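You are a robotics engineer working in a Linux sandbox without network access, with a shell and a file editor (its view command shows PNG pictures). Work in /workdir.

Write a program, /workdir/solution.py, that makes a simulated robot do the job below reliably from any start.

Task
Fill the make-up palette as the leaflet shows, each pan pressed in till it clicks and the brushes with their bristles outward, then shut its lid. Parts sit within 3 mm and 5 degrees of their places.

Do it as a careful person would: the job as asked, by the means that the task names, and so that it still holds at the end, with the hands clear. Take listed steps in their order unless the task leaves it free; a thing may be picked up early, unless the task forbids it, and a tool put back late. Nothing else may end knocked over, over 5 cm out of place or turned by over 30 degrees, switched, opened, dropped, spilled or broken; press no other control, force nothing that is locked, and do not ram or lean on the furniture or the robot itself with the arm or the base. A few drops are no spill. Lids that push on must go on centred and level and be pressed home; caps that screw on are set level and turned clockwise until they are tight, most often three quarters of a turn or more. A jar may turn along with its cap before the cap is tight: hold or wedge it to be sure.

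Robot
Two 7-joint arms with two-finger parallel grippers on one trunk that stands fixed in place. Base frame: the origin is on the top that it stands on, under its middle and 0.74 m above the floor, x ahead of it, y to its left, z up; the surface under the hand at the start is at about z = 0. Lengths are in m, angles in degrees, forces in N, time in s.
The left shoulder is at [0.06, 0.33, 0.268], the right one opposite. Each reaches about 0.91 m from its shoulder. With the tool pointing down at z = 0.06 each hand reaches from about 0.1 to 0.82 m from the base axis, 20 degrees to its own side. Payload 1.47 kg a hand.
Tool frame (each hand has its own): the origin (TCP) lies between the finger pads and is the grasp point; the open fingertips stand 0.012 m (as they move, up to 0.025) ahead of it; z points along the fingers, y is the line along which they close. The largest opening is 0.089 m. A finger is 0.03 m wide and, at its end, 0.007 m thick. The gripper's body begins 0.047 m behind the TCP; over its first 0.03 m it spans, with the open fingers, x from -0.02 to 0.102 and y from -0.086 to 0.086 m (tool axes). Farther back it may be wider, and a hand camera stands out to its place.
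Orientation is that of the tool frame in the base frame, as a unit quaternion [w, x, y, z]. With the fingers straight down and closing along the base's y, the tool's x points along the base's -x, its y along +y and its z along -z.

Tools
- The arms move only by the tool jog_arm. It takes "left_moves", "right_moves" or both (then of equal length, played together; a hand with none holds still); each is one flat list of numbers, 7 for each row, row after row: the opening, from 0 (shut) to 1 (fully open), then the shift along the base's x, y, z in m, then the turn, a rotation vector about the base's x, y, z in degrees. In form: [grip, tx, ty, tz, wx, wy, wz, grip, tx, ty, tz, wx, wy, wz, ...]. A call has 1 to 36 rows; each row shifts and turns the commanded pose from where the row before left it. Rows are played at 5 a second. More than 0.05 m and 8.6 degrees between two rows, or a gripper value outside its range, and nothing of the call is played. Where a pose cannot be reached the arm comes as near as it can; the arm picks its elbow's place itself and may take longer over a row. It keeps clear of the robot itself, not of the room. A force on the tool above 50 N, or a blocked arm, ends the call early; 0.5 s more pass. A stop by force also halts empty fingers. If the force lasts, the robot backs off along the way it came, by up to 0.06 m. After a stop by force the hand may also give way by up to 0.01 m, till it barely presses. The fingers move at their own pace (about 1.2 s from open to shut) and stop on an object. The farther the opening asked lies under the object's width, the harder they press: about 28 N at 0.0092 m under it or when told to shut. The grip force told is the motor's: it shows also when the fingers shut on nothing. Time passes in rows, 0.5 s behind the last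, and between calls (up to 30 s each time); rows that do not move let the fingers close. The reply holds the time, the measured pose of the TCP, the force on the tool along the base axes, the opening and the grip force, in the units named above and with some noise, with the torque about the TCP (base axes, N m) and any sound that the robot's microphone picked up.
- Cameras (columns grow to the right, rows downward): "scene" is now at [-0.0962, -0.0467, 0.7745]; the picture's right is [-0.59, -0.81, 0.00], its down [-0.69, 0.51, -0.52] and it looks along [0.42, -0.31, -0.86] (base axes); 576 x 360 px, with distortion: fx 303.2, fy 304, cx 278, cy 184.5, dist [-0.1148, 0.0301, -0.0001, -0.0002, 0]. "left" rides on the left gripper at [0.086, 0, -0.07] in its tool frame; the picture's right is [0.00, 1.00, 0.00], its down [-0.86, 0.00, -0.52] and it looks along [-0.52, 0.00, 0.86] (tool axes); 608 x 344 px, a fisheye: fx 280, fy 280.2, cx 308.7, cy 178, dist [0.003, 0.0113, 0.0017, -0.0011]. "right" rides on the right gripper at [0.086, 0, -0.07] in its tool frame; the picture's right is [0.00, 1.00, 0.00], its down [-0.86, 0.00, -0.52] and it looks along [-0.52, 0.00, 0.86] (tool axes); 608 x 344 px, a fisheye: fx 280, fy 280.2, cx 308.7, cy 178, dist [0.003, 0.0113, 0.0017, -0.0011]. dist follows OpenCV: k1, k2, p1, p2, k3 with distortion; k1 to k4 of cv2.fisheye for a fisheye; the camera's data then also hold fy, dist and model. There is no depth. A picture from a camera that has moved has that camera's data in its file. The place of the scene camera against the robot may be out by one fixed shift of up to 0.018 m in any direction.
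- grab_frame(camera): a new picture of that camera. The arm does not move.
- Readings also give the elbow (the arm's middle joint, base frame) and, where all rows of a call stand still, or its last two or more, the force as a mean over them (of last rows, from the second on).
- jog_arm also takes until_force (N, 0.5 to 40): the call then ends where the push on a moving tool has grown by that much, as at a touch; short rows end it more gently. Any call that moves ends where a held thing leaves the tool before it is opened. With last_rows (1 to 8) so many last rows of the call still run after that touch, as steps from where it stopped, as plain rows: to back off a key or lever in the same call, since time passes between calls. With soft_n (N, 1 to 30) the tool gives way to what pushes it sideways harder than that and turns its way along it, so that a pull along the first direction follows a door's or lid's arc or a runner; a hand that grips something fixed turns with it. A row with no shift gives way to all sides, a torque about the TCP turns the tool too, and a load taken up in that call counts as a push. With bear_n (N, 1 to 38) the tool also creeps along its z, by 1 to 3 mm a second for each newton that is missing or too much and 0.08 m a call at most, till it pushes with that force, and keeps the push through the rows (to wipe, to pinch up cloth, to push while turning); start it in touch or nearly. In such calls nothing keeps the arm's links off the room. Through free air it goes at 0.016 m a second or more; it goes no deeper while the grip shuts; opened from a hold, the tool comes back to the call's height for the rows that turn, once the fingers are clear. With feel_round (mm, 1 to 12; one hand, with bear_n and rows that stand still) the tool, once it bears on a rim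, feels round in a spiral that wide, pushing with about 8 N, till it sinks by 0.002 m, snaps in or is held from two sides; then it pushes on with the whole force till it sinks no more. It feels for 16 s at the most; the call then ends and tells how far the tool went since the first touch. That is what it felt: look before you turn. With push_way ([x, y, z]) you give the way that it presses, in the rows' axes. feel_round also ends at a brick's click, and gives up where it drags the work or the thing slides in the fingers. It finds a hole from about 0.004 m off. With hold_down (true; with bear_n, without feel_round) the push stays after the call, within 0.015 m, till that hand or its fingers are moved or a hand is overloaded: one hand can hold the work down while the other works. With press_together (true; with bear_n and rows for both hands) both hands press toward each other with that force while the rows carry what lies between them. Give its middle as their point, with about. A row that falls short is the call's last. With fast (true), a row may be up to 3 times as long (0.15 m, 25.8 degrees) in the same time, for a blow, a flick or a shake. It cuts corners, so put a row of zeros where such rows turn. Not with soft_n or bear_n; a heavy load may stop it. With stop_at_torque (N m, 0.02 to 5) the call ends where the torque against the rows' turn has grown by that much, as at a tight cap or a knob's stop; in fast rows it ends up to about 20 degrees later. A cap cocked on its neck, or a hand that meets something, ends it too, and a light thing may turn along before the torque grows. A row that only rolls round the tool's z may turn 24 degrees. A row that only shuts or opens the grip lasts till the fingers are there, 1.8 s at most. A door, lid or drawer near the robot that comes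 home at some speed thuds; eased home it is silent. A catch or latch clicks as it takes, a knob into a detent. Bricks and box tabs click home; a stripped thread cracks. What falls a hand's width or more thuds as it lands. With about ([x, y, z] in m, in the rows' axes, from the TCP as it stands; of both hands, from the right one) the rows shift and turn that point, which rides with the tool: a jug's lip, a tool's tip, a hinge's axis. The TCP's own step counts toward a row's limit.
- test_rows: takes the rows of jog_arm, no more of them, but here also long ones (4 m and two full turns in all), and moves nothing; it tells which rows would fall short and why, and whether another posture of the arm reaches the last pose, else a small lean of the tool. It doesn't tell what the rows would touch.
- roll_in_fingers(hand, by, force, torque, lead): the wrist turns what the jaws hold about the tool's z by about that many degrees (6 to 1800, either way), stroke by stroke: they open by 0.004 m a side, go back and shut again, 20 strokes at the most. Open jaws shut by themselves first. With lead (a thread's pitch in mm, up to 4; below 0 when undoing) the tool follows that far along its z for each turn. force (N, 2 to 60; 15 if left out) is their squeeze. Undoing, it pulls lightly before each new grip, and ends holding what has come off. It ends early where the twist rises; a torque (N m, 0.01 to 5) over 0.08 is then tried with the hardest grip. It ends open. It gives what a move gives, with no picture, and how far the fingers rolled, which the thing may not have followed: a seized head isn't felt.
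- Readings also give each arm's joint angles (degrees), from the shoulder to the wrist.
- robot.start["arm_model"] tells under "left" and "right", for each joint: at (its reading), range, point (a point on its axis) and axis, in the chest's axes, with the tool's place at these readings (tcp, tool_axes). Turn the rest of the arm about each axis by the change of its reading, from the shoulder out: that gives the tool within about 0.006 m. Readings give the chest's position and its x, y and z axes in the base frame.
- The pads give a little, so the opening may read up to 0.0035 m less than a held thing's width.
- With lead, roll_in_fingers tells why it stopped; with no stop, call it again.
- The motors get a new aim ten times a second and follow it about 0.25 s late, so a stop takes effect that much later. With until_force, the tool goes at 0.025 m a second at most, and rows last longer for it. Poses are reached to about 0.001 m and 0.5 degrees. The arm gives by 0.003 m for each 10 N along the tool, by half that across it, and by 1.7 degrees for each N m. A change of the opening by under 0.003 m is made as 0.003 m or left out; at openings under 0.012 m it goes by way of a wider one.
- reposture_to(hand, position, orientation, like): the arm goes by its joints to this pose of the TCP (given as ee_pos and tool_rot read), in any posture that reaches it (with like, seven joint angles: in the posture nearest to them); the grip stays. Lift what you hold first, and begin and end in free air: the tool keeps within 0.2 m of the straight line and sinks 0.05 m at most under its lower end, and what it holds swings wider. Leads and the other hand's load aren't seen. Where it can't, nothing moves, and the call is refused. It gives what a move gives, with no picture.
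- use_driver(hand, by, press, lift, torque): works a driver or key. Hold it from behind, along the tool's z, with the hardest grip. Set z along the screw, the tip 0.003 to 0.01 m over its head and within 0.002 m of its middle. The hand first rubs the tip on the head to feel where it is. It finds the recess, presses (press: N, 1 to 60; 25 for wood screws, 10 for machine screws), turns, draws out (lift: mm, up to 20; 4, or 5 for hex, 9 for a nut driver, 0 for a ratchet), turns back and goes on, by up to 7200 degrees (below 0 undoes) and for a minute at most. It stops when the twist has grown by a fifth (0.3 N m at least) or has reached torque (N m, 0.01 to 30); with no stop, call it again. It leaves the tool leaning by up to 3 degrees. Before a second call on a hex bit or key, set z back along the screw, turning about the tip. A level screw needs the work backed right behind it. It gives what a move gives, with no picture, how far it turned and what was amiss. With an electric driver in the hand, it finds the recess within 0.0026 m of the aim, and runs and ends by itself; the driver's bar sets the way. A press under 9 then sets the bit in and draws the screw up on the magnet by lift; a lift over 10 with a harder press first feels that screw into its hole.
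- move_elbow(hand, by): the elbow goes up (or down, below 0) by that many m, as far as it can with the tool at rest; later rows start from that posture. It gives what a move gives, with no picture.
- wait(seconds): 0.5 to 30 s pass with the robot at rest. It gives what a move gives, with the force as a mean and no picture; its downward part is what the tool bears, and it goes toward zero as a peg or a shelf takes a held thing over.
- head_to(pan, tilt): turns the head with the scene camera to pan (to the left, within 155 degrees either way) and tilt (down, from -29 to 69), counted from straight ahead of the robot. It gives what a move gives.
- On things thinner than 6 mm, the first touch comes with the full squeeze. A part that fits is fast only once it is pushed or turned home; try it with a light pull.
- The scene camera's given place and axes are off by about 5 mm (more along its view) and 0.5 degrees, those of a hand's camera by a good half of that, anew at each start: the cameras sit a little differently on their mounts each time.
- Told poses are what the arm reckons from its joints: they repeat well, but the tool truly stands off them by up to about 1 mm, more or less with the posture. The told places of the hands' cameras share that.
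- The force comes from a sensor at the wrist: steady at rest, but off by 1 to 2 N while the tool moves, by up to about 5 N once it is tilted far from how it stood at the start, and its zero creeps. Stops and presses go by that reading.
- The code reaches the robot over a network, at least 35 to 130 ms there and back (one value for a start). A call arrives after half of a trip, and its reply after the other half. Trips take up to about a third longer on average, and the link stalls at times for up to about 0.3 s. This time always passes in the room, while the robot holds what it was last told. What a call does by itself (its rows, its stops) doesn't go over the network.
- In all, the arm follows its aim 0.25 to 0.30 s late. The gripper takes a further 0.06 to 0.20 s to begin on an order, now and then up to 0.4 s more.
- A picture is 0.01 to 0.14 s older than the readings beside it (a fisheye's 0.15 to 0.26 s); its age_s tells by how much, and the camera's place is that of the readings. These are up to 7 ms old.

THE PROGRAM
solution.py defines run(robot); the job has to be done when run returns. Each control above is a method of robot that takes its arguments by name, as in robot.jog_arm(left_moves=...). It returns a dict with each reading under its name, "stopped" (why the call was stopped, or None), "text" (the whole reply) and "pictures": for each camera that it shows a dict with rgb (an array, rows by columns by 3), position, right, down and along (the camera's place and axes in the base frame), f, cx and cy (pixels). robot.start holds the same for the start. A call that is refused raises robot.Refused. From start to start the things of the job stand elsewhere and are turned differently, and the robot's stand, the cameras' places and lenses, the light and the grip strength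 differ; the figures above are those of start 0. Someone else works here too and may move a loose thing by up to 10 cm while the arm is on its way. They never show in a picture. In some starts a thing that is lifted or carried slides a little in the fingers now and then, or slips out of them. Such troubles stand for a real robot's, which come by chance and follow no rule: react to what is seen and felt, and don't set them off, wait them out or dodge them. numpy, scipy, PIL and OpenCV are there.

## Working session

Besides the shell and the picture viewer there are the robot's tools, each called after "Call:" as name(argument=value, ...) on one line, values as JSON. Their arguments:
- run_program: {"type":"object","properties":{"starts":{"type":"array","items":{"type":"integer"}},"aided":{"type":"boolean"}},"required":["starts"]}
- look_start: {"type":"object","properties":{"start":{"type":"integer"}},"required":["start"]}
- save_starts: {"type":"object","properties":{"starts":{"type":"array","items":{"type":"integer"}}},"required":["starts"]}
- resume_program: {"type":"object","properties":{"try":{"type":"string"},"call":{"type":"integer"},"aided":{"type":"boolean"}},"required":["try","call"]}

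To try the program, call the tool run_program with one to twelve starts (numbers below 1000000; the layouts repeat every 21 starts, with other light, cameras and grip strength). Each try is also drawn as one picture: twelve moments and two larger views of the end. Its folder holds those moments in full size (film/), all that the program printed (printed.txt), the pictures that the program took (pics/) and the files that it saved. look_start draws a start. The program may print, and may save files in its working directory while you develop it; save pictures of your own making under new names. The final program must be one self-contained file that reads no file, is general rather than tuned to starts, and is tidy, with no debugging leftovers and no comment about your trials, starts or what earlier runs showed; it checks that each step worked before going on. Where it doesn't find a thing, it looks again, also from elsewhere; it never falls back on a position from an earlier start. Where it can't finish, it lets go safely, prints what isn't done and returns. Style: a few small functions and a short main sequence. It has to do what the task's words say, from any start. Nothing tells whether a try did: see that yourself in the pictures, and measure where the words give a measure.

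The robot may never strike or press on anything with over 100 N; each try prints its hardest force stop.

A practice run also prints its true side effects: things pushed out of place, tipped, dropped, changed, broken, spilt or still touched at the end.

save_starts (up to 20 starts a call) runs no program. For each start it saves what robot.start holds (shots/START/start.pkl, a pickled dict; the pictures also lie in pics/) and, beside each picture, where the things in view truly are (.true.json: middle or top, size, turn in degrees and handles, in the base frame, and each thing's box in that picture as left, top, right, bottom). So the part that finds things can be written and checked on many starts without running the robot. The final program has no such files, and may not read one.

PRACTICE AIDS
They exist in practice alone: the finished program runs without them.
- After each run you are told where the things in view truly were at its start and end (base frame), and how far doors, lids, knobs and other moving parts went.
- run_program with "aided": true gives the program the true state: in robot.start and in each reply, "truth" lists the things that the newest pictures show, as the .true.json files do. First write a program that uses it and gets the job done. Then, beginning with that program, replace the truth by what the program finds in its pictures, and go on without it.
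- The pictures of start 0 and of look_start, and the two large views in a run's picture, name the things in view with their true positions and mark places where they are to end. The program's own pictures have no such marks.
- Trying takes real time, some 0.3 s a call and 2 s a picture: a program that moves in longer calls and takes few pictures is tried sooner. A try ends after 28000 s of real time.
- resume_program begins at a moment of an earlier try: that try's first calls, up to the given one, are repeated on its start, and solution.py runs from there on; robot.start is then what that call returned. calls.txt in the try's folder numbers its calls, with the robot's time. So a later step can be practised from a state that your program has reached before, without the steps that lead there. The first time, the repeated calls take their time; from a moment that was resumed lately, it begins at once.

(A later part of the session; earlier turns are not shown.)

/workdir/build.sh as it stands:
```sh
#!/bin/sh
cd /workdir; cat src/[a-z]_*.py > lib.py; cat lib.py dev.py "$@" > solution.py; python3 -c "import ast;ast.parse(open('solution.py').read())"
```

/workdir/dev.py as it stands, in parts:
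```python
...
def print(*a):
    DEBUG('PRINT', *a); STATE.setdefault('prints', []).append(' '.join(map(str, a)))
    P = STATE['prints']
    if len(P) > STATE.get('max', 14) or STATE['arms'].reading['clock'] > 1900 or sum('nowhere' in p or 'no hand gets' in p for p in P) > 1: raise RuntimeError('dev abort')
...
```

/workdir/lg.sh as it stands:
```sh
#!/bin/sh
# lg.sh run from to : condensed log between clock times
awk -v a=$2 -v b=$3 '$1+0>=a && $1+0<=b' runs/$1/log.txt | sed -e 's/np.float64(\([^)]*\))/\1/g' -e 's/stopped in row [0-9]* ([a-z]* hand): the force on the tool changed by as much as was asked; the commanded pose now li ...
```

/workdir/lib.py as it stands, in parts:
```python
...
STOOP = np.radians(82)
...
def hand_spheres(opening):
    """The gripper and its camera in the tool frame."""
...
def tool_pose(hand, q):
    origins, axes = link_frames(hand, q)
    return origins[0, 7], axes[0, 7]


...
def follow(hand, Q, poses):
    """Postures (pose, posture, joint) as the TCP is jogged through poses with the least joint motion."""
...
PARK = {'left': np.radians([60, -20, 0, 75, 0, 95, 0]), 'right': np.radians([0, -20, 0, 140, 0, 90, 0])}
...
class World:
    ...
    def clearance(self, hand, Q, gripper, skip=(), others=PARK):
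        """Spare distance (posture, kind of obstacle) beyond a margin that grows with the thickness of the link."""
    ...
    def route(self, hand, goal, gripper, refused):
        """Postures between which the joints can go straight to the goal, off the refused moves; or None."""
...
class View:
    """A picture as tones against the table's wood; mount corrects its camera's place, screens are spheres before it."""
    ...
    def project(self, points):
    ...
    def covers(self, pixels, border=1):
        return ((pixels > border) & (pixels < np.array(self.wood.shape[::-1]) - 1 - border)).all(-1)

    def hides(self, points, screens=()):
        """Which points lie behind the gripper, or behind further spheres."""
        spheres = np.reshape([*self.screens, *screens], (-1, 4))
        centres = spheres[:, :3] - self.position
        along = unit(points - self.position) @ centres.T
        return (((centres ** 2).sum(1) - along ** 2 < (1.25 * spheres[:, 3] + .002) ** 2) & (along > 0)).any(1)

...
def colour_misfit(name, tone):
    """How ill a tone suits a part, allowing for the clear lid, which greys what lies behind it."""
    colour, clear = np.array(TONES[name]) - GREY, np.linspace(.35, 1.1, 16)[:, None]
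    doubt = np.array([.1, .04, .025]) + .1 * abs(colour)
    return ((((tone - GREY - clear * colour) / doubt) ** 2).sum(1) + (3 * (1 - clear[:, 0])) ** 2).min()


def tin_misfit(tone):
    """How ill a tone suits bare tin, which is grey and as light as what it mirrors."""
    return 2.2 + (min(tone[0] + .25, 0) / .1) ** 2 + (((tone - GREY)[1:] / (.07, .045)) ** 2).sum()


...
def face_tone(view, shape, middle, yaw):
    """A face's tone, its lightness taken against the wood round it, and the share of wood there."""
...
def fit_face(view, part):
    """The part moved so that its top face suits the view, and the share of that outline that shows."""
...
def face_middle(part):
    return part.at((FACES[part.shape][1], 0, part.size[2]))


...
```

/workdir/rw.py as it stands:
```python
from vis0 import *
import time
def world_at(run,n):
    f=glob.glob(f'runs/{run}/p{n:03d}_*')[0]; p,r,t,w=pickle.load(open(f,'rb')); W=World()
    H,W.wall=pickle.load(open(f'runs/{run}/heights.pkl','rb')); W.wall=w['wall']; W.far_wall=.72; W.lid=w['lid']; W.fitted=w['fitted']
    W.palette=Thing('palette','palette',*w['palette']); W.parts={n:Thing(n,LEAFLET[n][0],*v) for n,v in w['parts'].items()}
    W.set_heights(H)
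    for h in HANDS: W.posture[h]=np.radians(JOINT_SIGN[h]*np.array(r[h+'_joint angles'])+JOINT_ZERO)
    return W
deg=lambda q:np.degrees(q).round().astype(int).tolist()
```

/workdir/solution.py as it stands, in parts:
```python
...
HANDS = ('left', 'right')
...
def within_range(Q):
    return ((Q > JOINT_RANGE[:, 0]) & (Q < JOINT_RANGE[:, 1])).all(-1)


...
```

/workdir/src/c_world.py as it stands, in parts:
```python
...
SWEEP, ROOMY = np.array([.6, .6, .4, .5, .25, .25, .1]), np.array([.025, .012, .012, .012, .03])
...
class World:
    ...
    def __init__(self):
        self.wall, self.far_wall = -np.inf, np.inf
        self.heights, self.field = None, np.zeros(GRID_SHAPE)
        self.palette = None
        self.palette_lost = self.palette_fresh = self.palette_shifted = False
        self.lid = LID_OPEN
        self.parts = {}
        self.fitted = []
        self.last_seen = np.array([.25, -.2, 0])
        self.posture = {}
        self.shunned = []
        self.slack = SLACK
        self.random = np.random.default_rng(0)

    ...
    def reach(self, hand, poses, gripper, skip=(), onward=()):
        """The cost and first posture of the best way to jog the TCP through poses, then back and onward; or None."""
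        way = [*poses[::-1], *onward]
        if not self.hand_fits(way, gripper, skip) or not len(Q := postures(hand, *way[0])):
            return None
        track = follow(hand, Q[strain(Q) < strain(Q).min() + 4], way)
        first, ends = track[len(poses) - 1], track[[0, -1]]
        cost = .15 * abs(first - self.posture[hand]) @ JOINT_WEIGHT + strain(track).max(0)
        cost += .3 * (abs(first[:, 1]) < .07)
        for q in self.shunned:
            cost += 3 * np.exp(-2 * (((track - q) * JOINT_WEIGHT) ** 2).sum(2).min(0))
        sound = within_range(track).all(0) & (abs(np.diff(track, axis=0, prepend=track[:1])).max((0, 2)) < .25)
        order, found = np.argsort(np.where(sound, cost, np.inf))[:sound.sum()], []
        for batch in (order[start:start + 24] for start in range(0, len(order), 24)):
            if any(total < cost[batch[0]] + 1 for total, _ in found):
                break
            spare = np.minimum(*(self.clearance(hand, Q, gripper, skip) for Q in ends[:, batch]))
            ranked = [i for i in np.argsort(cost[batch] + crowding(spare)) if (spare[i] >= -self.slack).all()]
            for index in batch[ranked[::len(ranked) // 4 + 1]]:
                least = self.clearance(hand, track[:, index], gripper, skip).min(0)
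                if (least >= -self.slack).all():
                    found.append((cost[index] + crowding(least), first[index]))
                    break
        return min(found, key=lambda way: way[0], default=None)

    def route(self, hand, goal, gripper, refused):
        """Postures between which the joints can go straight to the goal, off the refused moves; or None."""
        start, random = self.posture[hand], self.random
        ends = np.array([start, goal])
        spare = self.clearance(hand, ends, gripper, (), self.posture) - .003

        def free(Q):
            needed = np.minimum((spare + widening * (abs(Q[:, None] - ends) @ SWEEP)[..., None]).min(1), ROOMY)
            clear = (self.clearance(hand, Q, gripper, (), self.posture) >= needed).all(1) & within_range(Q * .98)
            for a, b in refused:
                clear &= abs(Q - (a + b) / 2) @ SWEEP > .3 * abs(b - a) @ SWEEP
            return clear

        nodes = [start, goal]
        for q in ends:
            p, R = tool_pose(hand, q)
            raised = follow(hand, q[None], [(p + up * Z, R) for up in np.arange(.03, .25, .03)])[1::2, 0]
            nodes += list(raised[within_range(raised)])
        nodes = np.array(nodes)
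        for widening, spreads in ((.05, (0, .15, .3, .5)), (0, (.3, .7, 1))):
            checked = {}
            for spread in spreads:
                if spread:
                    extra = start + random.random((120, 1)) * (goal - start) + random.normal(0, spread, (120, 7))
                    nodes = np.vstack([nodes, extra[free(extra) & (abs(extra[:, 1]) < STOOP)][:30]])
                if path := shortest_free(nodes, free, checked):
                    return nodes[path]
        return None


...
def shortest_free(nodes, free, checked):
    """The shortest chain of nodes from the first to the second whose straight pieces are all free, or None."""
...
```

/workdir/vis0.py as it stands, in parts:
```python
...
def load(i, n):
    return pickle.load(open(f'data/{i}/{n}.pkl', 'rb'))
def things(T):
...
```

```bash
cd /workdir; ./lg.sh 039_start43 482 570 220; ls runs/039_start43 | head -5; ls runs/039_start43 | grep '^p0' | tail -12
```

```text
 482.7 look 45 press_home left
 482.7 palette [ 0.2821 -0.0699 0.0005] 254.03 err [ 0.1 -1.9 0.5] 0.0 all 0.71 share 0.57
 482.7 plan frost None
 482.7 note drag frost right [0. 0.05 0. ]
 514.1 hop left [-64, 15, -2, 92, 0, 78, 41] [ 0.294 -0.168 0.292] dev 1 T 31.4 True w 0.03 
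 516.9 hop left [-2, -3, -1, 84, 0, 87, 41] [0.52 0.31 0.371] dev 9 T 2.8 True w 0.03 
 520.0 hop left [60, -20, 0, 75, 0, 95, 41] [0.24 0.641 0.422] dev 0 T 3.1 True w 0.03 
 521.6 jog right 0 0.018 {} p [0.3111, -0.3296, 0.8966] off F [0.2, 0.2, -1.1] w 0.018 
 524.7 hop right [3, -21, 30, 117, 4, 85, 74] [ 0.337 -0.044 0.748] dev 0 T 3.1 True w 0.018 
 528.0 hop right [-7, 3, 56, 70, -4, 81, -40] [ 0.351 -0.012 0.25 ] dev 10 T 3.3 True w 0.018 
 531.1 hop right [-17, 26, 82, 24, -11, 76, -153] [ 0.056 -0.216 0.066] dev 2 T 3.1 True w 0.018 
 532.3 jog right 0 0 {} p [0.0563, -0.2158, 0.0654] off F [-0.2, 0.2, -0.4] w 0.0 
 533.9 jog right 1 None {} p [0.0491, -0.2293, 0.0543] off [0.8 0.5 0.1] F [-0.6, 0.1, 0.0] w 0.0 
 536.9 jog right 3 None {'step': 0.002, uf: 3} p [0.0477, -0.2299, 0.0377] off [-0.6 -0.1 4.7] F [-0.4, 0.7, 0.4] w 0.0 {'stopped': "FSTOP", 'stopped in row 12 (right hand)': "the force on the tool changed by as much as 
 536.9 feel drag -1.5
 541.4 jog right 2 None {'step': 0.003} p [0.0477, -0.1839, 0.0373] off [-0.6 -4.1 2.6] F [-0.8, -5.4, 12.0] w 0.0 
 542.4 jog right 2 None {} p [0.0572, -0.1624, 0.0615] off [ 0.7 3.2 -2.7] F [-0.4, -0.2, -0.4] w 0.0 
 545.5 jog right 0 0.018 {} p [0.0572, -0.1623, 0.0613] off F [-0.6, -0.2, -0.3] w 0.018 
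 551.7 hop right [42, 9, 21, 37, -26, 88, -40] [ 0.227 -0.218 0.103] dev 2 T 6.2 True w 0.018 
 553.6 hop right [66, -8, 6, 20, -39, 75, 17] [ 0.241 -0.227 0.1 ] dev 5 T 1.9 True w 0.018 
 555.3 hop right [114, -16, 16, 9, -32, 84, -28] [ 0.14 -0.211 0.119] dev 2 T 1.7 True w 0.018 
 558.0 hop right [126, -23, 8, 17, -22, 83, 66] [ 0.055 -0.183 0.129] dev 3 T 2.7 True w 0.018 
 560.7 hop right [138, -30, 0, 24, -13, 82, 159] [-0.038 -0.174 0.163] dev 1 T 2.7 True w 0.018 
 561.9 jog right 0 0.0 {} p [-0.0384, -0.1736, 0.1632] off F [0.3, 0.3, -0.7] w 0.0 
 563.1 look 46 aim right
 565.9 jog right 0 0.018 {} p [-0.0384, -0.1736, 0.1632] off F [0.3, 0.3, -0.7] w 0.018 
 565.9 PRINT the right arm found no way
 565.9 palette [ 0.2821 -0.0699 0. ] 254.03 err [ 0.1 -1.9 0. ] 0.0 all 1.00 share 1.00
 565.9 stray [ 0.0402 -0.2013 0. ] err [-1.8 0.7 0. ] 1.1 [{'name': 'frost eye shadow pan', 'centre': [0.042, -0.202, 0.006], 'size': [0.03, 0.03, 0.012], 'yaw': 27.0, 'tilt': 0, 'foot_top_z': [0.0, 0.012]}]
 565.9 note found frost square flipped err [-1.8 0.7 0. ] 1.1
 565.9 plan frost None
 565.9 note aside frost left -30 2.5 [0.18 0.08 0. ]
 565.9 PRINT the right arm found no way
 565.9 plan frost None
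 565.9 note aside frost left -30 2.5 [0.18 0.08 0. ]
 565.9 PRINT the right arm found no way
 565.9 plan frost None
 565.9 note aside frost left -30 2.5 [0.18 0.08 0. ]
 565.9 PRINT the right arm found no way
 565.9 plan frost None
 565.9 note aside frost left -30 2.5 [0.18 0.08 0. ]
 565.9 PRINT the right arm found no way
 565.9 plan frost None
 565.9 note aside frost left -30 2.5 [0.18 0.08 0. ]
 565.9 PRINT the right arm found no way
 565.9 plan frost None
 565.9 note aside frost left -30 2.5 [0.18 0.08 0. ]
 565.9 PRINT the right arm found no way
 565.9 plan frost None
 565.9 note aside frost left -30 2.5 [0.18 0.08 0. ]
 565.9 PRINT the right arm found no way
 565.9 plan frost None
 565.9 note aside frost left -30 2.5 [0.18 0.08 0. ]
 565.9 PRINT the right arm found no way
 565.9 plan frost None
 565.9 note aside frost left -30 2.5 [0.18 0.08 0. ]
 565.9 PRINT the right arm found no way
 565.9 Traceback (most recent call last):
calls.txt
film
film.png
heights.pkl
log.txt
p035_lower_in_left.pkl
p036_sight_left.pkl
p037_aim_right.pkl
p038_aim_right.pkl
p039_sight_right.pkl
p040_lower_in_right.pkl
p041_press_home_right.pkl
p042_sight_right.pkl
p043_sight_left.pkl
p044_lower_in_left.pkl
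p045_press_home_left.pkl
p046_aim_right.pkl
```

```bash
cd /workdir; grep -n "stopped" runs/039_start41/log.txt | grep -v "until_force" | cut -c1-330 | head; grep -n "50 N\|over 50\|force on" runs/039_start41/log.txt | cut -c1-420 | head -5; grep -c REFUSED runs/039_*/log.txt
```

```text
327: 614.2   jog right 2 None {'step': 0.003} p [0.1843, -0.4071, 0.0396] off [-15.6  -1.1   2.7] F [-0.1, -0.4, 0.5] w 0.0 {'stopped': 'stopped in row 15 (right hand): the force on the tool passed its limit at 50 N (the readings are from after the stop); the commanded pose is now the measured one', 'stopped in row 15 (right han
76: 159.6   jog left 3 None {'step': 0.002, 'until_force': 4} p [0.3, -0.0298, 0.0456] off [ 0.3  0.5 10.6] F [-0.1, -0.1, -0.2] w 0.0299 {'stopped': "stopped in row 9 (left hand): the force on the tool changed by as much as was asked; the commanded pose now lies on the row's line, as far along as the tool got", 'stopped in row 9 (left hand)': "the force on the tool changed by as much as was asked; the commanded pose
82: 170.4   jog left 3 None {'step': 0.002, 'until_force': 24} p [0.2924, -0.0321, 0.047] off [ 3.2 -5.  20.3] F [-0.2, 1.2, 2.1] w 0.0 {'stopped': "stopped in row 18 (left hand): the force on the tool changed by as much as was asked; the commanded pose now lies on the row's line, as far along as the tool got", 'heard': 'snap', 'stopped in row 18 (left hand)': "the force on the tool changed by as much as was asked; t
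104: 204.9   jog right 3 None {'step': 0.002, 'until_force': 4} p [0.3091, -0.0646, 0.0404] off [0.4 0.2 8.2] F [-0.4, 0.2, 1.0] w 0.0299 {'stopped': "stopped in row 11 (right hand): the force on the tool changed by as much as was asked; the commanded pose now lies on the row's line, as far along as the tool got", 'stopped in row 11 (right hand)': "the force on the tool changed by as much as was asked; the commanded 
109: 212.4   jog right 3 None {'step': 0.002, 'until_force': 24} p [0.3083, -0.0654, 0.0442] off [ 2.6  3.  20.8] F [-0.1, 0.2, 0.2] w 0.0 {'stopped': "stopped in row 14 (right hand): the force on the tool changed by as much as was asked; the commanded pose now lies on the row's line, as far along as the tool got", 'heard': 'snap', 'stopped in row 14 (right hand)': "the force on the tool changed by as much as was ask
159: 294.5   jog right 3 None {'step': 0.002, 'until_force': 4} p [0.3147, -0.1012, 0.0425] off [0.4 0.4 7.9] F [0.2, -0.2, 0.9] w 0.0299 {'stopped': "stopped in row 11 (right hand): the force on the tool changed by as much as was asked; the commanded pose now lies on the row's line, as far along as the tool got", 'stopped in row 11 (right hand)': "the force on the tool changed by as much as was asked; the commanded 
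runs/039_start35/log.txt:0
runs/039_start36/log.txt:0
runs/039_start38/log.txt:1
runs/039_start41/log.txt:0
runs/039_start43/log.txt:6
runs/039_start51/log.txt:0
```

```bash
cd /workdir; ./lg.sh 039_start41 570 660 200; echo; ./lg.sh 039_start43 200 290 200 | grep -v "jog\|look\|palette"
```

```text
 594.6 jog right 0 0.018 {} p [0.2224, -0.3636, 0.1634] off F [0.2, -0.6, 0.3] w 0.018 
 599.5 hop right [31, -18, 8, 45, -17, 55, 100] [ 0.412 -0.111 0.249] dev 1 T 4.9 True w 0.018 
 602.1 hop right [68, -3, -43, 37, -4, 63, 57] [ 0.324 -0.218 0.089] dev 2 T 2.6 True w 0.018 
 604.0 hop right [104, 11, -95, 28, 9, 70, 13] [ 0.239 -0.308 0.063] dev 2 T 1.9 True w 0.018 
 605.8 hop right [121, 40, -133, 8, 17, 68, -37] [ 0.16 -0.406 0.074] dev 3 T 1.8 True w 0.018 
 607.0 jog right 0 0 {} p [0.1599, -0.4061, 0.0735] off F [-0.1, -0.4, 0.5] w 0.0 
 607.8 jog right 1 None {} p [0.1499, -0.4051, 0.0568] off [0. 0.9 0.5] F [-0.2, -0.2, 0.7] w 0.0 
 610.7 jog right 3 None {'step': 0.002, uf: 3} p [0.1501, -0.4061, 0.0399] off [ 0.2 -0.1 4.8] F [0.0, -0.3, 1.4] w 0.0 {'stopped': "FSTOP", 'stopped in row 12 (right hand)': "the force on the tool ch
 610.7 feel drag -1.4
 614.2 jog right 2 None {'step': 0.003} p [0.1843, -0.4071, 0.0396] off [-15.6 -1.1 2.7] F [-0.1, -0.4, 0.5] w 0.0 {'stopped': 'stopped in row 15 (right hand): the force on the tool passed its limit a
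 615.3 jog right 2 None {} p [0.2098, -0.4063, 0.0733] off [-0.1 -0.3 1.1] F [-0.1, -0.5, 0.5] w 0.0 
 616.5 jog right 0 0.018 {} p [0.2097, -0.4063, 0.0732] off F [-0.2, -0.4, 0.4] w 0.018 
 621.7 hop right [55, 6, -52, 43, 39, 75, 59] [ 0.355 -0.19 0.117] dev 1 T 5.2 True w 0.018 
 624.4 hop right [1, -20, 16, 69, 60, 85, 152] [ 0.375 -0.005 0.486] dev 0 T 2.7 True w 0.018 
 626.2 hop right [-30, -56, 22, 16, 7, 80, 126] [ 0.227 -0.384 0.18 ] dev 0 T 1.8 True w 0.018 
 627.5 jog right 0 0.0 {} p [0.2269, -0.3848, 0.1797] off F [0.0, -0.3, 0.2] w 0.0 
 628.6 look 51 aim right
 630.5 jog right 0 0.018 {} p [0.2269, -0.3848, 0.1796] off F [0.0, -0.4, 0.2] w 0.018 
 632.0 hop right [2, -54, 27, 19, -3, 87, 123] [ 0.22 -0.319 0.203] dev 0 T 1.5 True w 0.018 
 633.2 jog right 0 0.0 {} p [0.2208, -0.3184, 0.2034] off F [0.5, -0.9, 0.2] w 0.0 
 634.4 look 52 aim right
 634.4 palette [ 0.2758 -0.13 -0.0005] 277.88 err [-1.2 -0. -0.5] -0.1 all 0.83 share 0.83
 634.4 stray [ 0.1633 -0.4065 0. ] err [ 0.3 -0.5 0. ] 1.3 [{'name': 'moss eye shadow pan', 'centre': [0.163, -0.406, 0.006], 'size': [0.03, 0.03, 0.012], 'yaw': -35.0, 'tilt': 0, 'foot_top_z': [0.0, 
 634.4 note found moss square err [ 0.3 -0.5 0. ] 1.3
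 634.4 plan moss None
 634.4 note aside moss left 45 4.0 [ 0.32 -0.34 0. ]
 645.5 hop right [-4, -42, 13, 74, 1, 87, 125] [ 0.362 -0.249 0.555] dev 0 T 11.1 True w 0.0 
 647.4 hop right [-11, -30, 0, 129, 6, 86, 127] [ 0.268 -0.344 0.895] dev 0 T 1.9 True w 0.0 
 648.5 hop right [0, -20, 0, 140, 0, 90, 123] [ 0.311 -0.33 0.897] dev 1 T 1.1 True w 0.0 
 649.7 jog left 0 0.049 {} p [0.2399, 0.6415, 0.4212] off F [-0.1, -0.5, -0.3] w 0.049 
 652.7 hop left [21, 7, -29, 104, 2, 77, 38] [0.627 0.271 0.471] dev 0 T 3.0 True w 0.049 
 654.4 hop left [-17, 34, -59, 133, 3, 60, 59] [ 0.464 -0.243 0.598] dev 1 T 1.7 True w 0.049 
 656.1 hop left [-42, 79, -62, 130, 17, 65, 83] [ 0.206 -0.385 0.091] dev 2 T 1.7 True w 0.049 
 657.3 look 53 sight left
 657.3 sight moss [ 0.1639 -0.4063 0. ] err [ 0.9 -0.3 0. ] 0.5

 206.6 touch 3.4
 217.4 press -0.3 1
 220.0 plan copper right 0 0 1.9
 222.0 PRINT the right arm found no way
 222.0 plan copper right -15 0 3.3
 229.2 hop right [38, -7, 10, 46, 1, 53, -26] [ 0.336 -0.024 0.173] dev 0 T 7.2 True w 0.038 
 231.4 hop right [-28, -25, 46, 51, 25, 70, -9] [ 0.412 -0.144 0.257] dev 0 T 2.2 True w 0.038 
 233.5 hop right [-94, -43, 82, 56, 48, 86, 7] [ 0.455 -0.277 0.167] dev 2 T 2.1 True w 0.038 
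 234.5 hop right [-98, -45, 91, 53, 53, 79, 4] [ 0.455 -0.277 0.107] dev 2 T 1.0 True w 0.038 
 235.6 sight copper [ 0.4427 -0.2701 0. ] err [ 0.7 -2.1 0. ] 1.1
 252.1 touch 1.4
 259.2 press -1.2 1
 261.8 plan cocoa right 0 0 2.0
 269.5 hop right [-7, -5, 65, 44, 9, 66, -65] [ 0.222 -0.041 0.123] dev 1 T 4.1 True w 0.038 
 271.8 hop right [72, 12, 24, 57, -35, 46, -44] [0.074 0.174 0.128] dev 1 T 2.3 True w 0.038 
 271.8 REFUSED reposture_to it found no way there; nothing moved
 271.8 strayed to [70, 12, 26, 57, -36, 46, -43] it found no way there; nothing moved
 271.8 hop right [78, 19, 14, 65, -6, 47, -65] [0.049 0.191 0.105] dev 29 T 0.0 False w 0.038 
 273.2 hop right [81, 3, 5, 52, -19, 49, -61] [0.142 0.125 0.157] dev 4 T 1.4 True w 0.038 
 273.2 REFUSED reposture_to it found no way there; nothing moved
 273.2 strayed to [76, 2, 9, 52, -19, 49, -61] it found no way there; nothing moved
 273.2 hop right [78, 19, 14, 65, -6, 47, -65] [0.049 0.191 0.105] dev 16 T 0.0 False w 0.038 
 274.6 hop right [82, 15, 7, 57, -25, 54, -60] [0.123 0.12 0.086] dev 0 T 1.4 True w 0.038 
 274.6 REFUSED reposture_to it found no way there; nothing moved
 274.6 strayed to [83, 16, 7, 58, -25, 54, -60] it found no way there; nothing moved
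 274.6 hop right [78, 19, 14, 65, -6, 47, -65] [0.049 0.191 0.105] dev 18 T 0.0 False w 0.038 
 274.6 PRINT the right arm found no way
 274.6 plan cocoa right 0 180 1.8
 279.3 hop right [70, 8, 19, 53, -37, 62, -16] [0.172 0.079 0.123] dev 0 T 4.7 True w 0.038 
 282.3 hop right [50, 1, 33, 44, -44, 45, 95] [0.196 0.093 0.136] dev 9 T 3.0 True w 0.038 
 282.3 REFUSED reposture_to it found no way there; nothing moved
 282.3 strayed to [59, 1, 24, 44, -44, 46, 95] it found no way there; nothing moved
 282.3 hop right [40, 31, 56, 67, -32, 53, 133] [0.049 0.191 0.105] dev 37 T 0.0 False w 0.038 
 284.8 hop right [32, 8, 35, 36, -27, 26, 108] [0.223 0.056 0.055] dev 0 T 2.5 True w 0.038 
 284.8 REFUSED reposture_to it found no way there; nothing moved
 284.8 strayed to [32, 8, 35, 36, -27, 25, 108] it found no way there; nothing moved
 284.8 hop right [40, 31, 56, 67, -32, 53, 133] [0.049 0.191 0.105] dev 30 T 0.0 False w 0.038 
 287.6 hop right [25, 7, 55, 50, -17, 58, 126] [0.164 0.056 0.116] dev 2 T 2.8 True w 0.038 
 287.6 REFUSED reposture_to it found no way there; nothing moved
 287.6 strayed to [28, 7, 52, 50, -17, 58, 125] it found no way there; nothing moved
 287.6 hop right [37, 30, 61, 64, -28, 56, 106] [0.023 0.157 0.102] dev 23 T 0.0 False w 0.038 
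 287.6 PRINT the right arm found no way
 287.6 plan cocoa left 45 180 3.0
```

```bash
cd /workdir; cat > t91.py <<'E'
from rw import *
W=world_at('039_start43',46)
q=W.posture['right']; print(deg(q), deg(W.posture['left']))
g=hand_spheres(.018)
print('clear', (W.clearance('right',q[None],g,(),W.posture)*1e3).round(1))
goal=np.r_[PARK['right'][:6],q[6]]
print('clear goal', (W.clearance('right',goal[None],g,(),W.posture)*1e3).round(1))
for k in range(4):
    t=time.time(); p=W.route('right',goal,g,[]); print(None if p is None else [deg(x) for x in p], time.time()-t)
p,R=tool_pose('right',q)
r=follow('right',q[None],[(p+up*Z,R) for up in np.arange(.03,.25,.03)])[:,0]
for x in r: print(deg(x), (W.clearance('right',x[None],g,(),W.posture)*1e3).round(1))
E
python3 t91.py
```

```text
[139, -30, -1, 24, -13, 82, 160] [60, -20, 0, 75, 0, 95, 41]
clear [[  1.8 133.6 366.4  50.   38.4]]
clear goal [[ 15.  200.  394.8  50.  162.6]]
None 2.1009604930877686
None 2.045241594314575
None 2.2310123443603516
None 2.04359769821167
[139, -33, 0, 28, -13, 88, 158] [[ -0.7 163.5 361.9  50.   41. ]]
[139, -35, 0, 32, -12, 94, 157] [[ -2.4 193.5 358.6  50.   43.5]]
[139, -36, 0, 36, -12, 99, 156] [[ -3.8 200.  356.9  50.   46. ]]
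[139, -36, 0, 40, -12, 104, 155] [[ -5.3 200.  356.5  50.   45.9]]
[139, -36, 1, 45, -12, 109, 154] [[ -5.  200.  357.2  50.   44.8]]
[139, -35, 1, 51, -13, 113, 153] [[ -3.3 200.  358.9  50.   43.9]]
[139, -34, 1, 56, -13, 118, 152] [[ -1.9 200.  361.6  50.   43. ]]
[139, -33, 1, 62, -13, 122, 151] [[ -0.4 200.  365.1  50.   27.7]]
```

```bash
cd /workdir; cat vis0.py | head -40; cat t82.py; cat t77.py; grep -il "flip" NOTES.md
```

```text
from lib import *
import pickle, glob, os
def load(i, n):
    return pickle.load(open(f'data/{i}/{n}.pkl', 'rb'))
def things(T):
    out = {}
    for t in (T.values() if isinstance(T, dict) else T):
        n = t['name']
        if 'size' not in t: continue
        yaw = np.radians(t.get('yaw', 0)); foot = np.array([*t['centre'][:2], t['foot_top_z'][0]]); k = n.split()[0]
        if n == 'make-up palette': out['palette'] = Thing('palette', 'palette', foot, yaw)
        elif n.endswith('eye brush'): out[k + ' brush'] = Thing(k + ' brush', 'brush', foot, yaw)
        elif k in LEAFLET and n.endswith(' pan'): out[k] = Thing(k, LEAFLET[k][0], foot, yaw)
    return out
def raw(i): return pickle.load(open(f'data/{i}/truth.pkl', 'rb'))
def truth(i): return things(raw(i))
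def views(i, *pats):
    return [View(pickle.load(open(f, 'rb'))[0]) for p in pats for f in sorted(glob.glob(f'data/{i}/{p}.pkl'))]
def mont(ims, cols, out='pics/m.png'):
    ims = list(ims)
    while len(ims) % cols: ims.append(np.zeros_like(ims[0]))
    cv2.imwrite(out, np.vstack([np.hstack(ims[k:k + cols]) for k in range(0, len(ims), cols)]))
def calibrated(i):
    """All views of a layout with mounts: name -> (view, truth of that picture)."""
    f = f'data/{i}/mounts.pkl'
    if not os.path.exists(f):
        M = {}
        for h in HANDS:
            V = views(i, f'cal_{h}?', f'{h}?'); fit_palette(V, truth(i)['palette'], (12, 8, 4, 2), True); M[h] = V[0].mount
        pickle.dump(M, open(f, 'wb'))
    M = pickle.load(open(f, 'rb')); out = {}
    for f in sorted(glob.glob(f'data/{i}/*.pkl')):
        n = os.path.basename(f)[:-4]
        if n in ('truth', 'H', 'mounts'): continue
        p, r, t = pickle.load(open(f, 'rb'))
        out[n] = View(p, M['left'] if 'left' in n else M['right'] if 'right' in n else np.zeros(6)), things(t)
    return out
def tool(r,h):
    w,*xyz=r[h+'_tool_rot']; return np.array(r[h+'_ee_pos']),Rotation.from_quat([*xyz,w]).as_matrix()
def shot(f,mount=None):
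from rp import *
run = sys.argv[1]; c = np.array(eval(sys.argv[2])); half = float(sys.argv[3]); ns = eval(sys.argv[4]); ims = []
for n in ns:
    v = View(pic(run, n)); px = v.project(c); r = max(int(np.linalg.norm(v.project(c + half * v.told[:, 0]) - px)), 10)
    im = cv2.getRectSubPix(v.picture['rgb'], (2 * r, 2 * r), tuple(map(float, px))); im = cv2.resize(im, (250, 250), interpolation=cv2.INTER_CUBIC)
    im = np.uint8(255 * (im / 255) ** .7); cv2.putText(im, f'{n} {v.picture["camera"][0]} z{v.position[2]:.2f}', (2, 12), 0, .45, (255, 255, 0)); ims.append(im[..., ::-1])
cols = min(len(ims), 5)
while len(ims) % cols: ims.append(np.zeros_like(ims[0]))
cv2.imwrite('/tmp/d.png', np.vstack([np.hstack(ims[k:k + cols]) for k in range(0, len(ims), cols)]))
# replay searches: for each logged search, feed the views to locate
from rw import *
import re,sys
for run in sys.argv[1:]:
    L=open(f'runs/{run}/log.txt').read().split('\n'); pics=[]
    for l in L:
        m=re.match(r' *[\d.]+ look (\d+) (\w+)',l)
        if m: pics=pics+[int(m[1])] if m[2]=='aim' else []
        m=re.search(r'note found (.*?) (square|round|brush|upended) |PRINT (.*) is nowhere',l)
        if m and pics:
            name=m[1] or m[3]; name=name+' brush' if name in('pink','white') else name
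            W=world_at(run,pics[-1]); W.parts.pop(name,None); lines=[]; out=[]
            for n in pics[-16:][:4] if len(pics)>8 else pics[-4:]:
                p,r,t,w=pickle.load(open(glob.glob(f'runs/{run}/p{n:03d}_*')[0],'rb')); v=View(p,w['mount'],w['screens'])
                T=things(t).get(name)
                if T is None: out.append('-'); continue
                new=sightlines(v,name,T.foot); lines+=new
                for ls in (new,lines):
                    P=locate(W,name,ls); out.append('.' if P is None else '%.0f%s'%(1e3*np.linalg.norm((P.foot-T.foot)[:2]),'F'*int(P.flipped)+'s'*int(P.stray)+'U'*(P.shape=='upended')))
                out.append('|')
            tilt=[x['tilt'] for x in t if x['name'].startswith(name.split()[0]+' ')]
            print(run,name,tilt,' '.join(out)); pics=[]
NOTES.md
```

```bash
cd /workdir; cat > t92.py <<'E'
# tones of frost / slate / champagne upright and of tins in all logged pictures
from rw import *
import sys
rows=[]
for run in sorted(glob.glob('runs/03*'))+sorted(glob.glob('runs/02*')):
    for f in sorted(glob.glob(run+'/p*_aim_*.pkl')):
        try: p,r,t,w=pickle.load(open(f,'rb'))
        except Exception: continue
        if not t: continue
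        v=None
        for x in t:
            k=x['name'].split()[0]
            if not x['name'].endswith(' pan') or 'tilt' not in x: continue
            flipped=x['tilt']>170
            if not (flipped or (k in('frost','slate','champagne') and x['tilt']<3)) or x['foot_top_z'][0]>.002: continue
            if v is None: v=View(p,w['mount'],w.get('screens',()))
            T=things(t)[k]; top=face_middle(T)
            if not v.covers(v.project(top),25) or v.hides(top[None])[0] or np.linalg.norm(v.position-top)>.36: continue
            part,share=fit_face(v,T)
            if share<.6: continue
            tone,wood=face_tone(v,T.shape,face_middle(part),part.yaw)
            rows.append((f,k,flipped,tone,wood,np.linalg.norm(v.position-top),colour_misfit(k,tone),tin_misfit(tone),v.level))
pickle.dump(rows,open('tones.pkl','wb'))
E
time python3 t92.py; cat > t93.py <<'E'
import pickle,numpy as np
R=pickle.load(open('tones.pkl','rb'))
for k,fl in (('frost',False),('slate',False),('champagne',False),(None,True)):
    r=[x for x in R if x[2]==fl and (k is None or x[1]==k)]
    T=np.array([x[3] for x in r]); d=np.array([x[7]-x[6] for x in r])
    print(k,len(r),'pct',np.percentile(T,[1,10,50,90,99],axis=0).round(2).T.tolist(),'tin-own',np.percentile(d,[0,1,5,25,50,75,95,100]).round(1))
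for x in R:
    if x[2]: print(x[0][5:],x[1],x[3].round(2),round(x[5],2),round(x[6],1),round(x[7],1))
E
python3 t93.py | head -70
```

```text
frost 210 pct [[0.24, 0.33, 0.43, 0.48, 0.54], [-0.38, -0.36, -0.34, -0.33, -0.32], [-0.05, -0.04, -0.02, -0.01, -0.0]] tin-own [-0.5  0.8  1.   1.9  2.1  2.2  2.2  2.3]
slate 221 pct [[-0.4, -0.38, -0.31, -0.23, -0.18], [-0.41, -0.4, -0.38, -0.37, -0.33], [-0.03, -0.02, -0.01, -0.0, -0.0]] tin-own [1.3 1.6 2.1 2.6 2.9 3.4 4.3 4.8]
champagne 154 pct [[0.19, 0.25, 0.34, 0.41, 0.45], [-0.22, -0.18, -0.16, -0.14, -0.12], [-0.06, -0.04, -0.02, -0.02, -0.01]] tin-own [ 3.   3.8  5.3  7.5  8.3  8.9 10.  11.7]
None 40 pct [[-0.34, -0.19, -0.0, 0.47, 0.62], [-0.43, -0.38, -0.33, -0.3, -0.29], [-0.09, -0.05, -0.02, -0.01, 0.02]] tin-own [-47.2 -44.3 -27.2 -19.8 -10.9  -5.2  -1.    0.4]
030_start1/p042_aim_left.pkl gilt [-0.07 -0.31 -0.02] 0.27 10.2 2.3
030_start1/p043_aim_left.pkl gilt [ 0.64 -0.32 -0.02] 0.27 49.4 2.3
030_start1/p044_aim_left.pkl gilt [-0.02 -0.36 -0.03] 0.31 11.5 2.7
030_start1/p045_aim_left.pkl gilt [ 0.43 -0.31 -0.01] 0.31 28.8 2.3
030_start2/p022_aim_right.pkl champagne [ 0.18 -0.3  -0.02] 0.27 3.4 2.4
032_start0/p054_aim_right.pkl petal [-0.01 -0.34 -0.05] 0.27 12.3 2.8
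032_start0/p055_aim_right.pkl petal [ 0.02 -0.33 -0.04] 0.26 11.6 2.7
032_start0/p056_aim_right.pkl petal [-0.18 -0.44 -0.1 ] 0.31 28.8 8.8
032_start0/p057_aim_right.pkl petal [-0.09 -0.4  -0.08] 0.3 19.6 5.3
032_start0/p069_aim_right.pkl slate [-0.12 -0.33 -0.02] 0.26 1.9 2.3
032_start0/p070_aim_right.pkl slate [ 0.24 -0.31 -0.01] 0.27 11.7 2.3
032_start0/p071_aim_right.pkl slate [-0.06 -0.35 -0.03] 0.31 3.1 2.6
032_start0/p072_aim_right.pkl slate [ 0.47 -0.28  0.03] 0.31 27.3 3.3
032_start12/p025_aim_right.pkl champagne [-0.07 -0.31 -0.02] 0.25 6.4 2.3
032_start12/p026_aim_right.pkl champagne [ 0.5  -0.3  -0.01] 0.25 7.4 2.4
032_start12/p027_aim_right.pkl champagne [-0.24 -0.41 -0.08] 0.29 23.4 5.9
032_start12/p028_aim_right.pkl champagne [ 0.05 -0.31 -0.02] 0.29 4.6 2.3
032_start12/p052_aim_right.pkl petal [-0.29 -0.4  -0.01] 0.25 22.0 3.3
032_start12/p053_aim_right.pkl petal [-0.35 -0.37 -0.01] 0.26 23.7 3.7
032_start12/p055_aim_right.pkl petal [-0.31 -0.38 -0.02] 0.29 22.3 3.1
032_start12/p060_aim_left.pkl slate [ 0.03 -0.3  -0.01] 0.26 5.6 2.4
032_start12/p061_aim_left.pkl slate [ 0.44 -0.32 -0.03] 0.26 22.1 2.4
032_start12/p062_aim_left.pkl slate [ 0.   -0.35 -0.02] 0.3 3.7 2.3
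032_start12/p063_aim_left.pkl slate [ 0.46 -0.32 -0.03] 0.3 23.6 2.5
032_start7/p025_aim_left.pkl champagne [-0.02 -0.31 -0.02] 0.26 5.6 2.3
032_start7/p026_aim_left.pkl champagne [ 0.1  -0.33 -0.02] 0.26 5.1 2.2
032_start7/p027_aim_left.pkl champagne [-0.05 -0.36 -0.03] 0.3 8.2 2.6
032_start7/p028_aim_left.pkl champagne [ 0.41 -0.33 -0.  ] 0.3 7.4 2.2
032_start7/p044_aim_left.pkl petal [ 0.1  -0.32 -0.01] 0.24 9.6 2.2
032_start7/p045_aim_left.pkl petal [-0.03 -0.36 -0.04] 0.3 12.8 2.7
032_start7/p046_aim_left.pkl petal [-0.1  -0.36 -0.05] 0.33 15.1 3.1
032_start7/p047_aim_left.pkl petal [ 0.41 -0.34 -0.  ] 0.31 20.1 2.2
032_start7/p048_aim_left.pkl petal [-0.02 -0.3  -0.01] 0.26 9.4 2.4
032_start7/p049_aim_left.pkl petal [ 0.5  -0.36 -0.01] 0.26 27.3 2.4
032_start7/p050_aim_left.pkl petal [-0.16 -0.37 -0.04] 0.3 17.0 3.1
032_start7/p051_aim_left.pkl petal [ 0.46 -0.34 -0.01] 0.3 23.5 2.2
033_start1/p041_aim_left.pkl copper [-0.12 -0.33 -0.03] 0.27 14.2 2.3
033_start1/p042_aim_left.pkl copper [ 0.59 -0.32 -0.01] 0.27 42.0 2.3
033_start1/p043_aim_left.pkl copper [-0.03 -0.37 -0.04] 0.31 16.4 2.8
033_start1/p044_aim_left.pkl copper [ 0.42 -0.3  -0.01] 0.31 28.6 2.3
real	0m50.613s
user	0m42.619s
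sys	0m4.475s
```

```bash
cd /workdir; ls runs/039_start41 runs/039_start41/film | head -60; sed -n 327p runs/039_start41/log.txt | cut -c1-900; grep -n "61[0-6]\." runs/039_start41/calls.txt | cut -c1-300; cat runs/039_start41/printed.txt | tail
```

```text
runs/039_start41:
calls.txt
film
film.png
heights.pkl
log.txt
p001_look_from_head_scene.pkl
p002_look_from_head_scene.pkl
p003_look_from_head_scene.pkl
p004_look_from_head_scene.pkl
p005_look_from_head_scene.pkl
p006_aim_right.pkl
p007_aim_right.pkl
p008_aim_right.pkl
p009_aim_left.pkl
p010_aim_left.pkl
p011_aim_left.pkl
p012_aim_left.pkl
p013_aim_left.pkl
p014_aim_left.pkl
p015_aim_left.pkl
p016_aim_left.pkl
p017_aim_right.pkl
p018_aim_right.pkl
p019_aim_right.pkl
p020_aim_right.pkl
p021_sight_left.pkl
p022_lower_in_left.pkl
p023_press_home_left.pkl
p024_sight_right.pkl
p025_lower_in_right.pkl
p026_press_home_right.pkl
p027_sight_right.pkl
p028_aim_right.pkl
p029_aim_right.pkl
p030_aim_right.pkl
p031_aim_right.pkl
p032_sight_right.pkl
p033_lower_in_right.pkl
p034_press_home_right.pkl
p035_sight_right.pkl
p036_lower_in_right.pkl
p037_press_home_right.pkl
p038_sight_left.pkl
p039_lower_in_left.pkl
p040_press_home_left.pkl
p041_sight_right.pkl
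p042_lower_in_right.pkl
p043_press_home_right.pkl
p044_sight_right.pkl
p045_lower_in_right.pkl
p046_press_home_right.pkl
p047_sight_right.pkl
p048_lower_in_right.pkl
p049_press_home_right.pkl
p050_aim_right.pkl
p051_aim_right.pkl
p052_aim_right.pkl
p053_sight_left.pkl
p054_sight_left.pkl
 614.2   jog right 2 None {'step': 0.003} p [0.1843, -0.4071, 0.0396] off [-15.6  -1.1   2.7] F [-0.1, -0.4, 0.5] w 0.0 {'stopped': 'stopped in row 15 (right hand): the force on the tool passed its limit at 50 N (the readings are from after the stop); the commanded pose is now the measured one', 'stopped in row 15 (right hand)': 'the force on the tool passed its limit at 50 N (the readings are from after the stop); the commanded pose is now the measured one'}
315:315 610.7 s jog_arm
316:316 614.2 s jog_arm
317:317 615.3 s jog_arm
318:318 616.5 s jog_arm
2 mishaps; The palette is filled and shut.
real 1304 cpu 173 MB 296 clock 1068.1 pics 79
```

```bash
cd /workdir; python3 - <<'E'
import re
s=open('src/c_world.py').read()
old=s[s.index("        nodes = np.array(nodes)\n        for widening"):s.index("        return None\n\n\ndef crowding")]
new='''        nodes = np.array(nodes + self.trail[hand][-10:])
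        for widening, spreads in ((.05, (0, .15, .3, .5)), (0, (.3, .7, 1, .3, .3, .3))):
            checked = {}
            for spread in spreads:
                if spread:
                    between = start + random.random((80, 1)) * (goal - start)
                    extra = random.permutation([*between, *random.choice(nodes, 40)]) + random.normal(0, spread, (120, 7))
                    nodes = np.vstack([nodes, extra[free(extra) & (abs(extra[:, 1]) < STOOP)][:30]])
                if path := shortest_free(nodes, free, checked):
                    return nodes[path]
'''
s=s.replace(old,new).replace("        self.posture = {}\n","        self.posture = {}\n        self.trail = {hand: [] for hand in HANDS}\n")
open('src/c_world.py','w').write(s)
E
./build.sh; cat > t91.py <<'E'
from rw import *
W=world_at('039_start43',46)
q=W.posture['right']
g=hand_spheres(.018)
goal=np.r_[PARK['right'][:6],q[6]]
T=list(np.radians([[0,-20,0,140,0,90,150],[3,-21,30,117,4,85,74],[-7,3,56,70,-4,81,-40],[-17,26,82,24,-11,76,-153],[42,9,21,37,-26,88,-40],[66,-8,6,20,-39,75,17],[114,-16,16,9,-32,84,-28],[126,-23,8,17,-22,83,66]]))
for trail in ([],T):
  W.trail['right']=trail
  for k in range(5):
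    t=time.time(); p=W.route('right',goal,g,[]); print(None if p is None else [deg(x) for x in p], round(time.time()-t,1))
E
python3 t91.py; cp final_v1.py solution.py
```

```text
None 5.1
[[139, -30, -1, 24, -13, 82, 160], [145, -27, 21, 59, 2, 71, 163], [55, -13, 55, 137, -39, -6, 147], [0, -20, 0, 140, 0, 90, 160]] 1.8
None 5.7
None 5.8
None 6.1
None 6.3
None 5.8
None 6.2
None 6.5
None 5.7
```

```bash
cd /workdir; cat > t94.py <<'E'
from rw import *
W=world_at('039_start43',46)
q=W.posture['right']; print(W.wall)
g=hand_spheres(.018)
T=list(np.radians([[0,-20,0,140,0,90,160],[3,-21,30,117,4,85,74],[-7,3,56,70,-4,81,-40],[-17,26,82,24,-11,76,-153],[42,9,21,37,-26,88,-40],[66,-8,6,20,-39,75,17],[114,-16,16,9,-32,84,-28],[126,-23,8,17,-22,83,66]]))+[q]
for a,b in itertools.pairwise(T):
    C=W.clearance('right',np.linspace(a,b,20),g,(),W.posture)*1e3
    print(deg(b),C[-1].round(1),C.min(0).round(1))
E
python3 t94.py
```

```text
-0.4840000000000001
[3, -21, 30, 117, 4, 85, 74] [ 48.3 200.  398.4  50.  124. ] [ 15.  200.  394.8  50.  124. ]
[-7, 3, 56, 70, -4, 81, -40] [ 75.1 200.  120.6  50.  156.6] [ 48.3 200.   90.9  50.  124. ]
[-17, 26, 82, 24, -11, 76, -153] [ 58.5  36.8 236.6  50.    7.6] [ 58.5  36.1 120.6  49.6   7.6]
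[42, 9, 21, 37, -26, 88, -40] [ 99.8  41.  196.3  31.4  83.9] [ 58.5  24.9 196.3  28.   -1.3]
[66, -8, 6, 20, -39, 75, 17] [ 58.7  58.4 199.6  45.4  63.4] [ 58.7  35.8 196.3  22.8  63.4]
[114, -16, 16, 9, -32, 84, -28] [ 32.4  38.6 303.1  50.   11.4] [ 32.4  37.6 199.6  40.1   8.2]
[126, -23, 8, 17, -22, 83, 66] [ 14.2 100.6 385.8  50.   20.7] [ 14.2  38.6 303.1  50.   11.4]
[139, -30, -1, 24, -13, 82, 160] [  1.8 133.6 366.4  50.   38.4] [  1.8 100.6 366.4  50.   20.7]
```

```bash
cd /workdir; cp src_bak6/c_world.py src/c_world.py; python3 - <<'E'
s=open('src/c_world.py').read()
old=s[s.index("        nodes = np.array(nodes)\n        for widening"):s.index("        return None\n\n\ndef crowding")]
new='''        nodes = np.array(nodes)
        for widening, share, spreads in ((.05, 1, (0, .15, .3, .5)), (0, 1, (.3, .7)), (0, .15, (0, .3, .7, 1))):
            checked = {}
            for spread in spreads:
                if spread:
                    extra = start + random.random((120, 1)) * (goal - start) + random.normal(0, spread, (120, 7))
                    nodes = np.vstack([nodes, extra[free(extra) & (abs(extra[:, 1]) < STOOP)][:30]])
                elif share < 1:
                    nodes = np.vstack([nodes, *self.trail[hand][-10:]])
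                if path := shortest_free(nodes, free, checked):
                    return nodes[path]
'''
s=s.replace(old,new).replace("        self.posture = {}\n","        self.posture = {}\n        self.trail = {hand: [] for hand in HANDS}\n")
s=s.replace("""            needed = np.minimum((spare + widening * (abs(Q[:, None] - ends) @ SWEEP)[..., None]).min(1), ROOMY)
""","""            needed = np.minimum((spare + widening * (abs(Q[:, None] - ends) @ SWEEP)[..., None]).min(1), share * ROOMY)
""")
open('src/c_world.py','w').write(s)
E
./build.sh; python3 t91.py; cp final_v1.py solution.py
```

```text
None 5.4
None 4.2
None 3.4
None 4.3
None 4.0
None 4.0
None 5.0
[[139, -30, -1, 24, -13, 82, 160], [114, -16, 16, 9, -32, 84, -28], [66, -8, 6, 20, -39, 75, 17], [0, -20, 0, 140, 0, 90, 160]] 4.6
None 5.6
None 4.8
```

```bash
cd /workdir; python3 - <<'E'
s=open('src/c_world.py').read()
old=s[s.index("        nodes = [start, goal]\n"):s.index("        return None\n\n\ndef crowding")]
new='''        raised = []
        for q in ends:
            p, R = tool_pose(hand, q)
            Q = follow(hand, q[None], [(p + up * Z, R) for up in np.arange(.03, .25, .03)])[1::2, 0]
            raised += list(Q[within_range(Q)])
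        for widening, share, known, spreads in ((.05, 1, raised, (0, .15, .3, .5)), (0, 1, raised, (.2, .4, .7, 1)),
                                                (0, .15, self.trail[hand][-12:], (0, 0, .2, .4, .7))):
            nodes, checked = np.array([start, goal, *known]), {}
            for spread in spreads:
                if spread:
                    extra = start + random.random((120, 1)) * (goal - start) + random.normal(0, spread, (120, 7))
                    nodes = np.vstack([nodes, extra[free(extra) & (abs(extra[:, 1]) < STOOP)][:30]])
                if path := shortest_free(nodes, free, checked):
                    return nodes[path]
'''
s=s.replace(old,new)
open('src/c_world.py','w').write(s)
E
./build.sh; python3 t91.py; cp final_v1.py solution.py
```

```text
None 4.3
None 4.3
None 3.8
None 4.4
None 4.3
[[139, -30, -1, 24, -13, 82, 160], [114, -16, 16, 9, -32, 84, -28], [66, -8, 6, 20, -39, 75, 17], [0, -20, 0, 140, 0, 90, 160]] 2.5
[[139, -30, -1, 24, -13, 82, 160], [114, -16, 16, 9, -32, 84, -28], [66, -8, 6, 20, -39, 75, 17], [0, -20, 0, 140, 0, 90, 160]] 3.3
[[139, -30, -1, 24, -13, 82, 160], [114, -16, 16, 9, -32, 84, -28], [66, -8, 6, 20, -39, 75, 17], [0, -20, 0, 140, 0, 90, 160]] 2.9
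[[139, -30, -1, 24, -13, 82, 160], [114, -16, 16, 9, -32, 84, -28], [66, -8, 6, 20, -39, 75, 17], [0, -20, 0, 140, 0, 90, 160]] 3.4
[[139, -30, -1, 24, -13, 82, 160], [114, -16, 16, 9, -32, 84, -28], [66, -8, 6, 20, -39, 75, 17], [0, -20, 0, 140, 0, 90, 160]] 3.9
```

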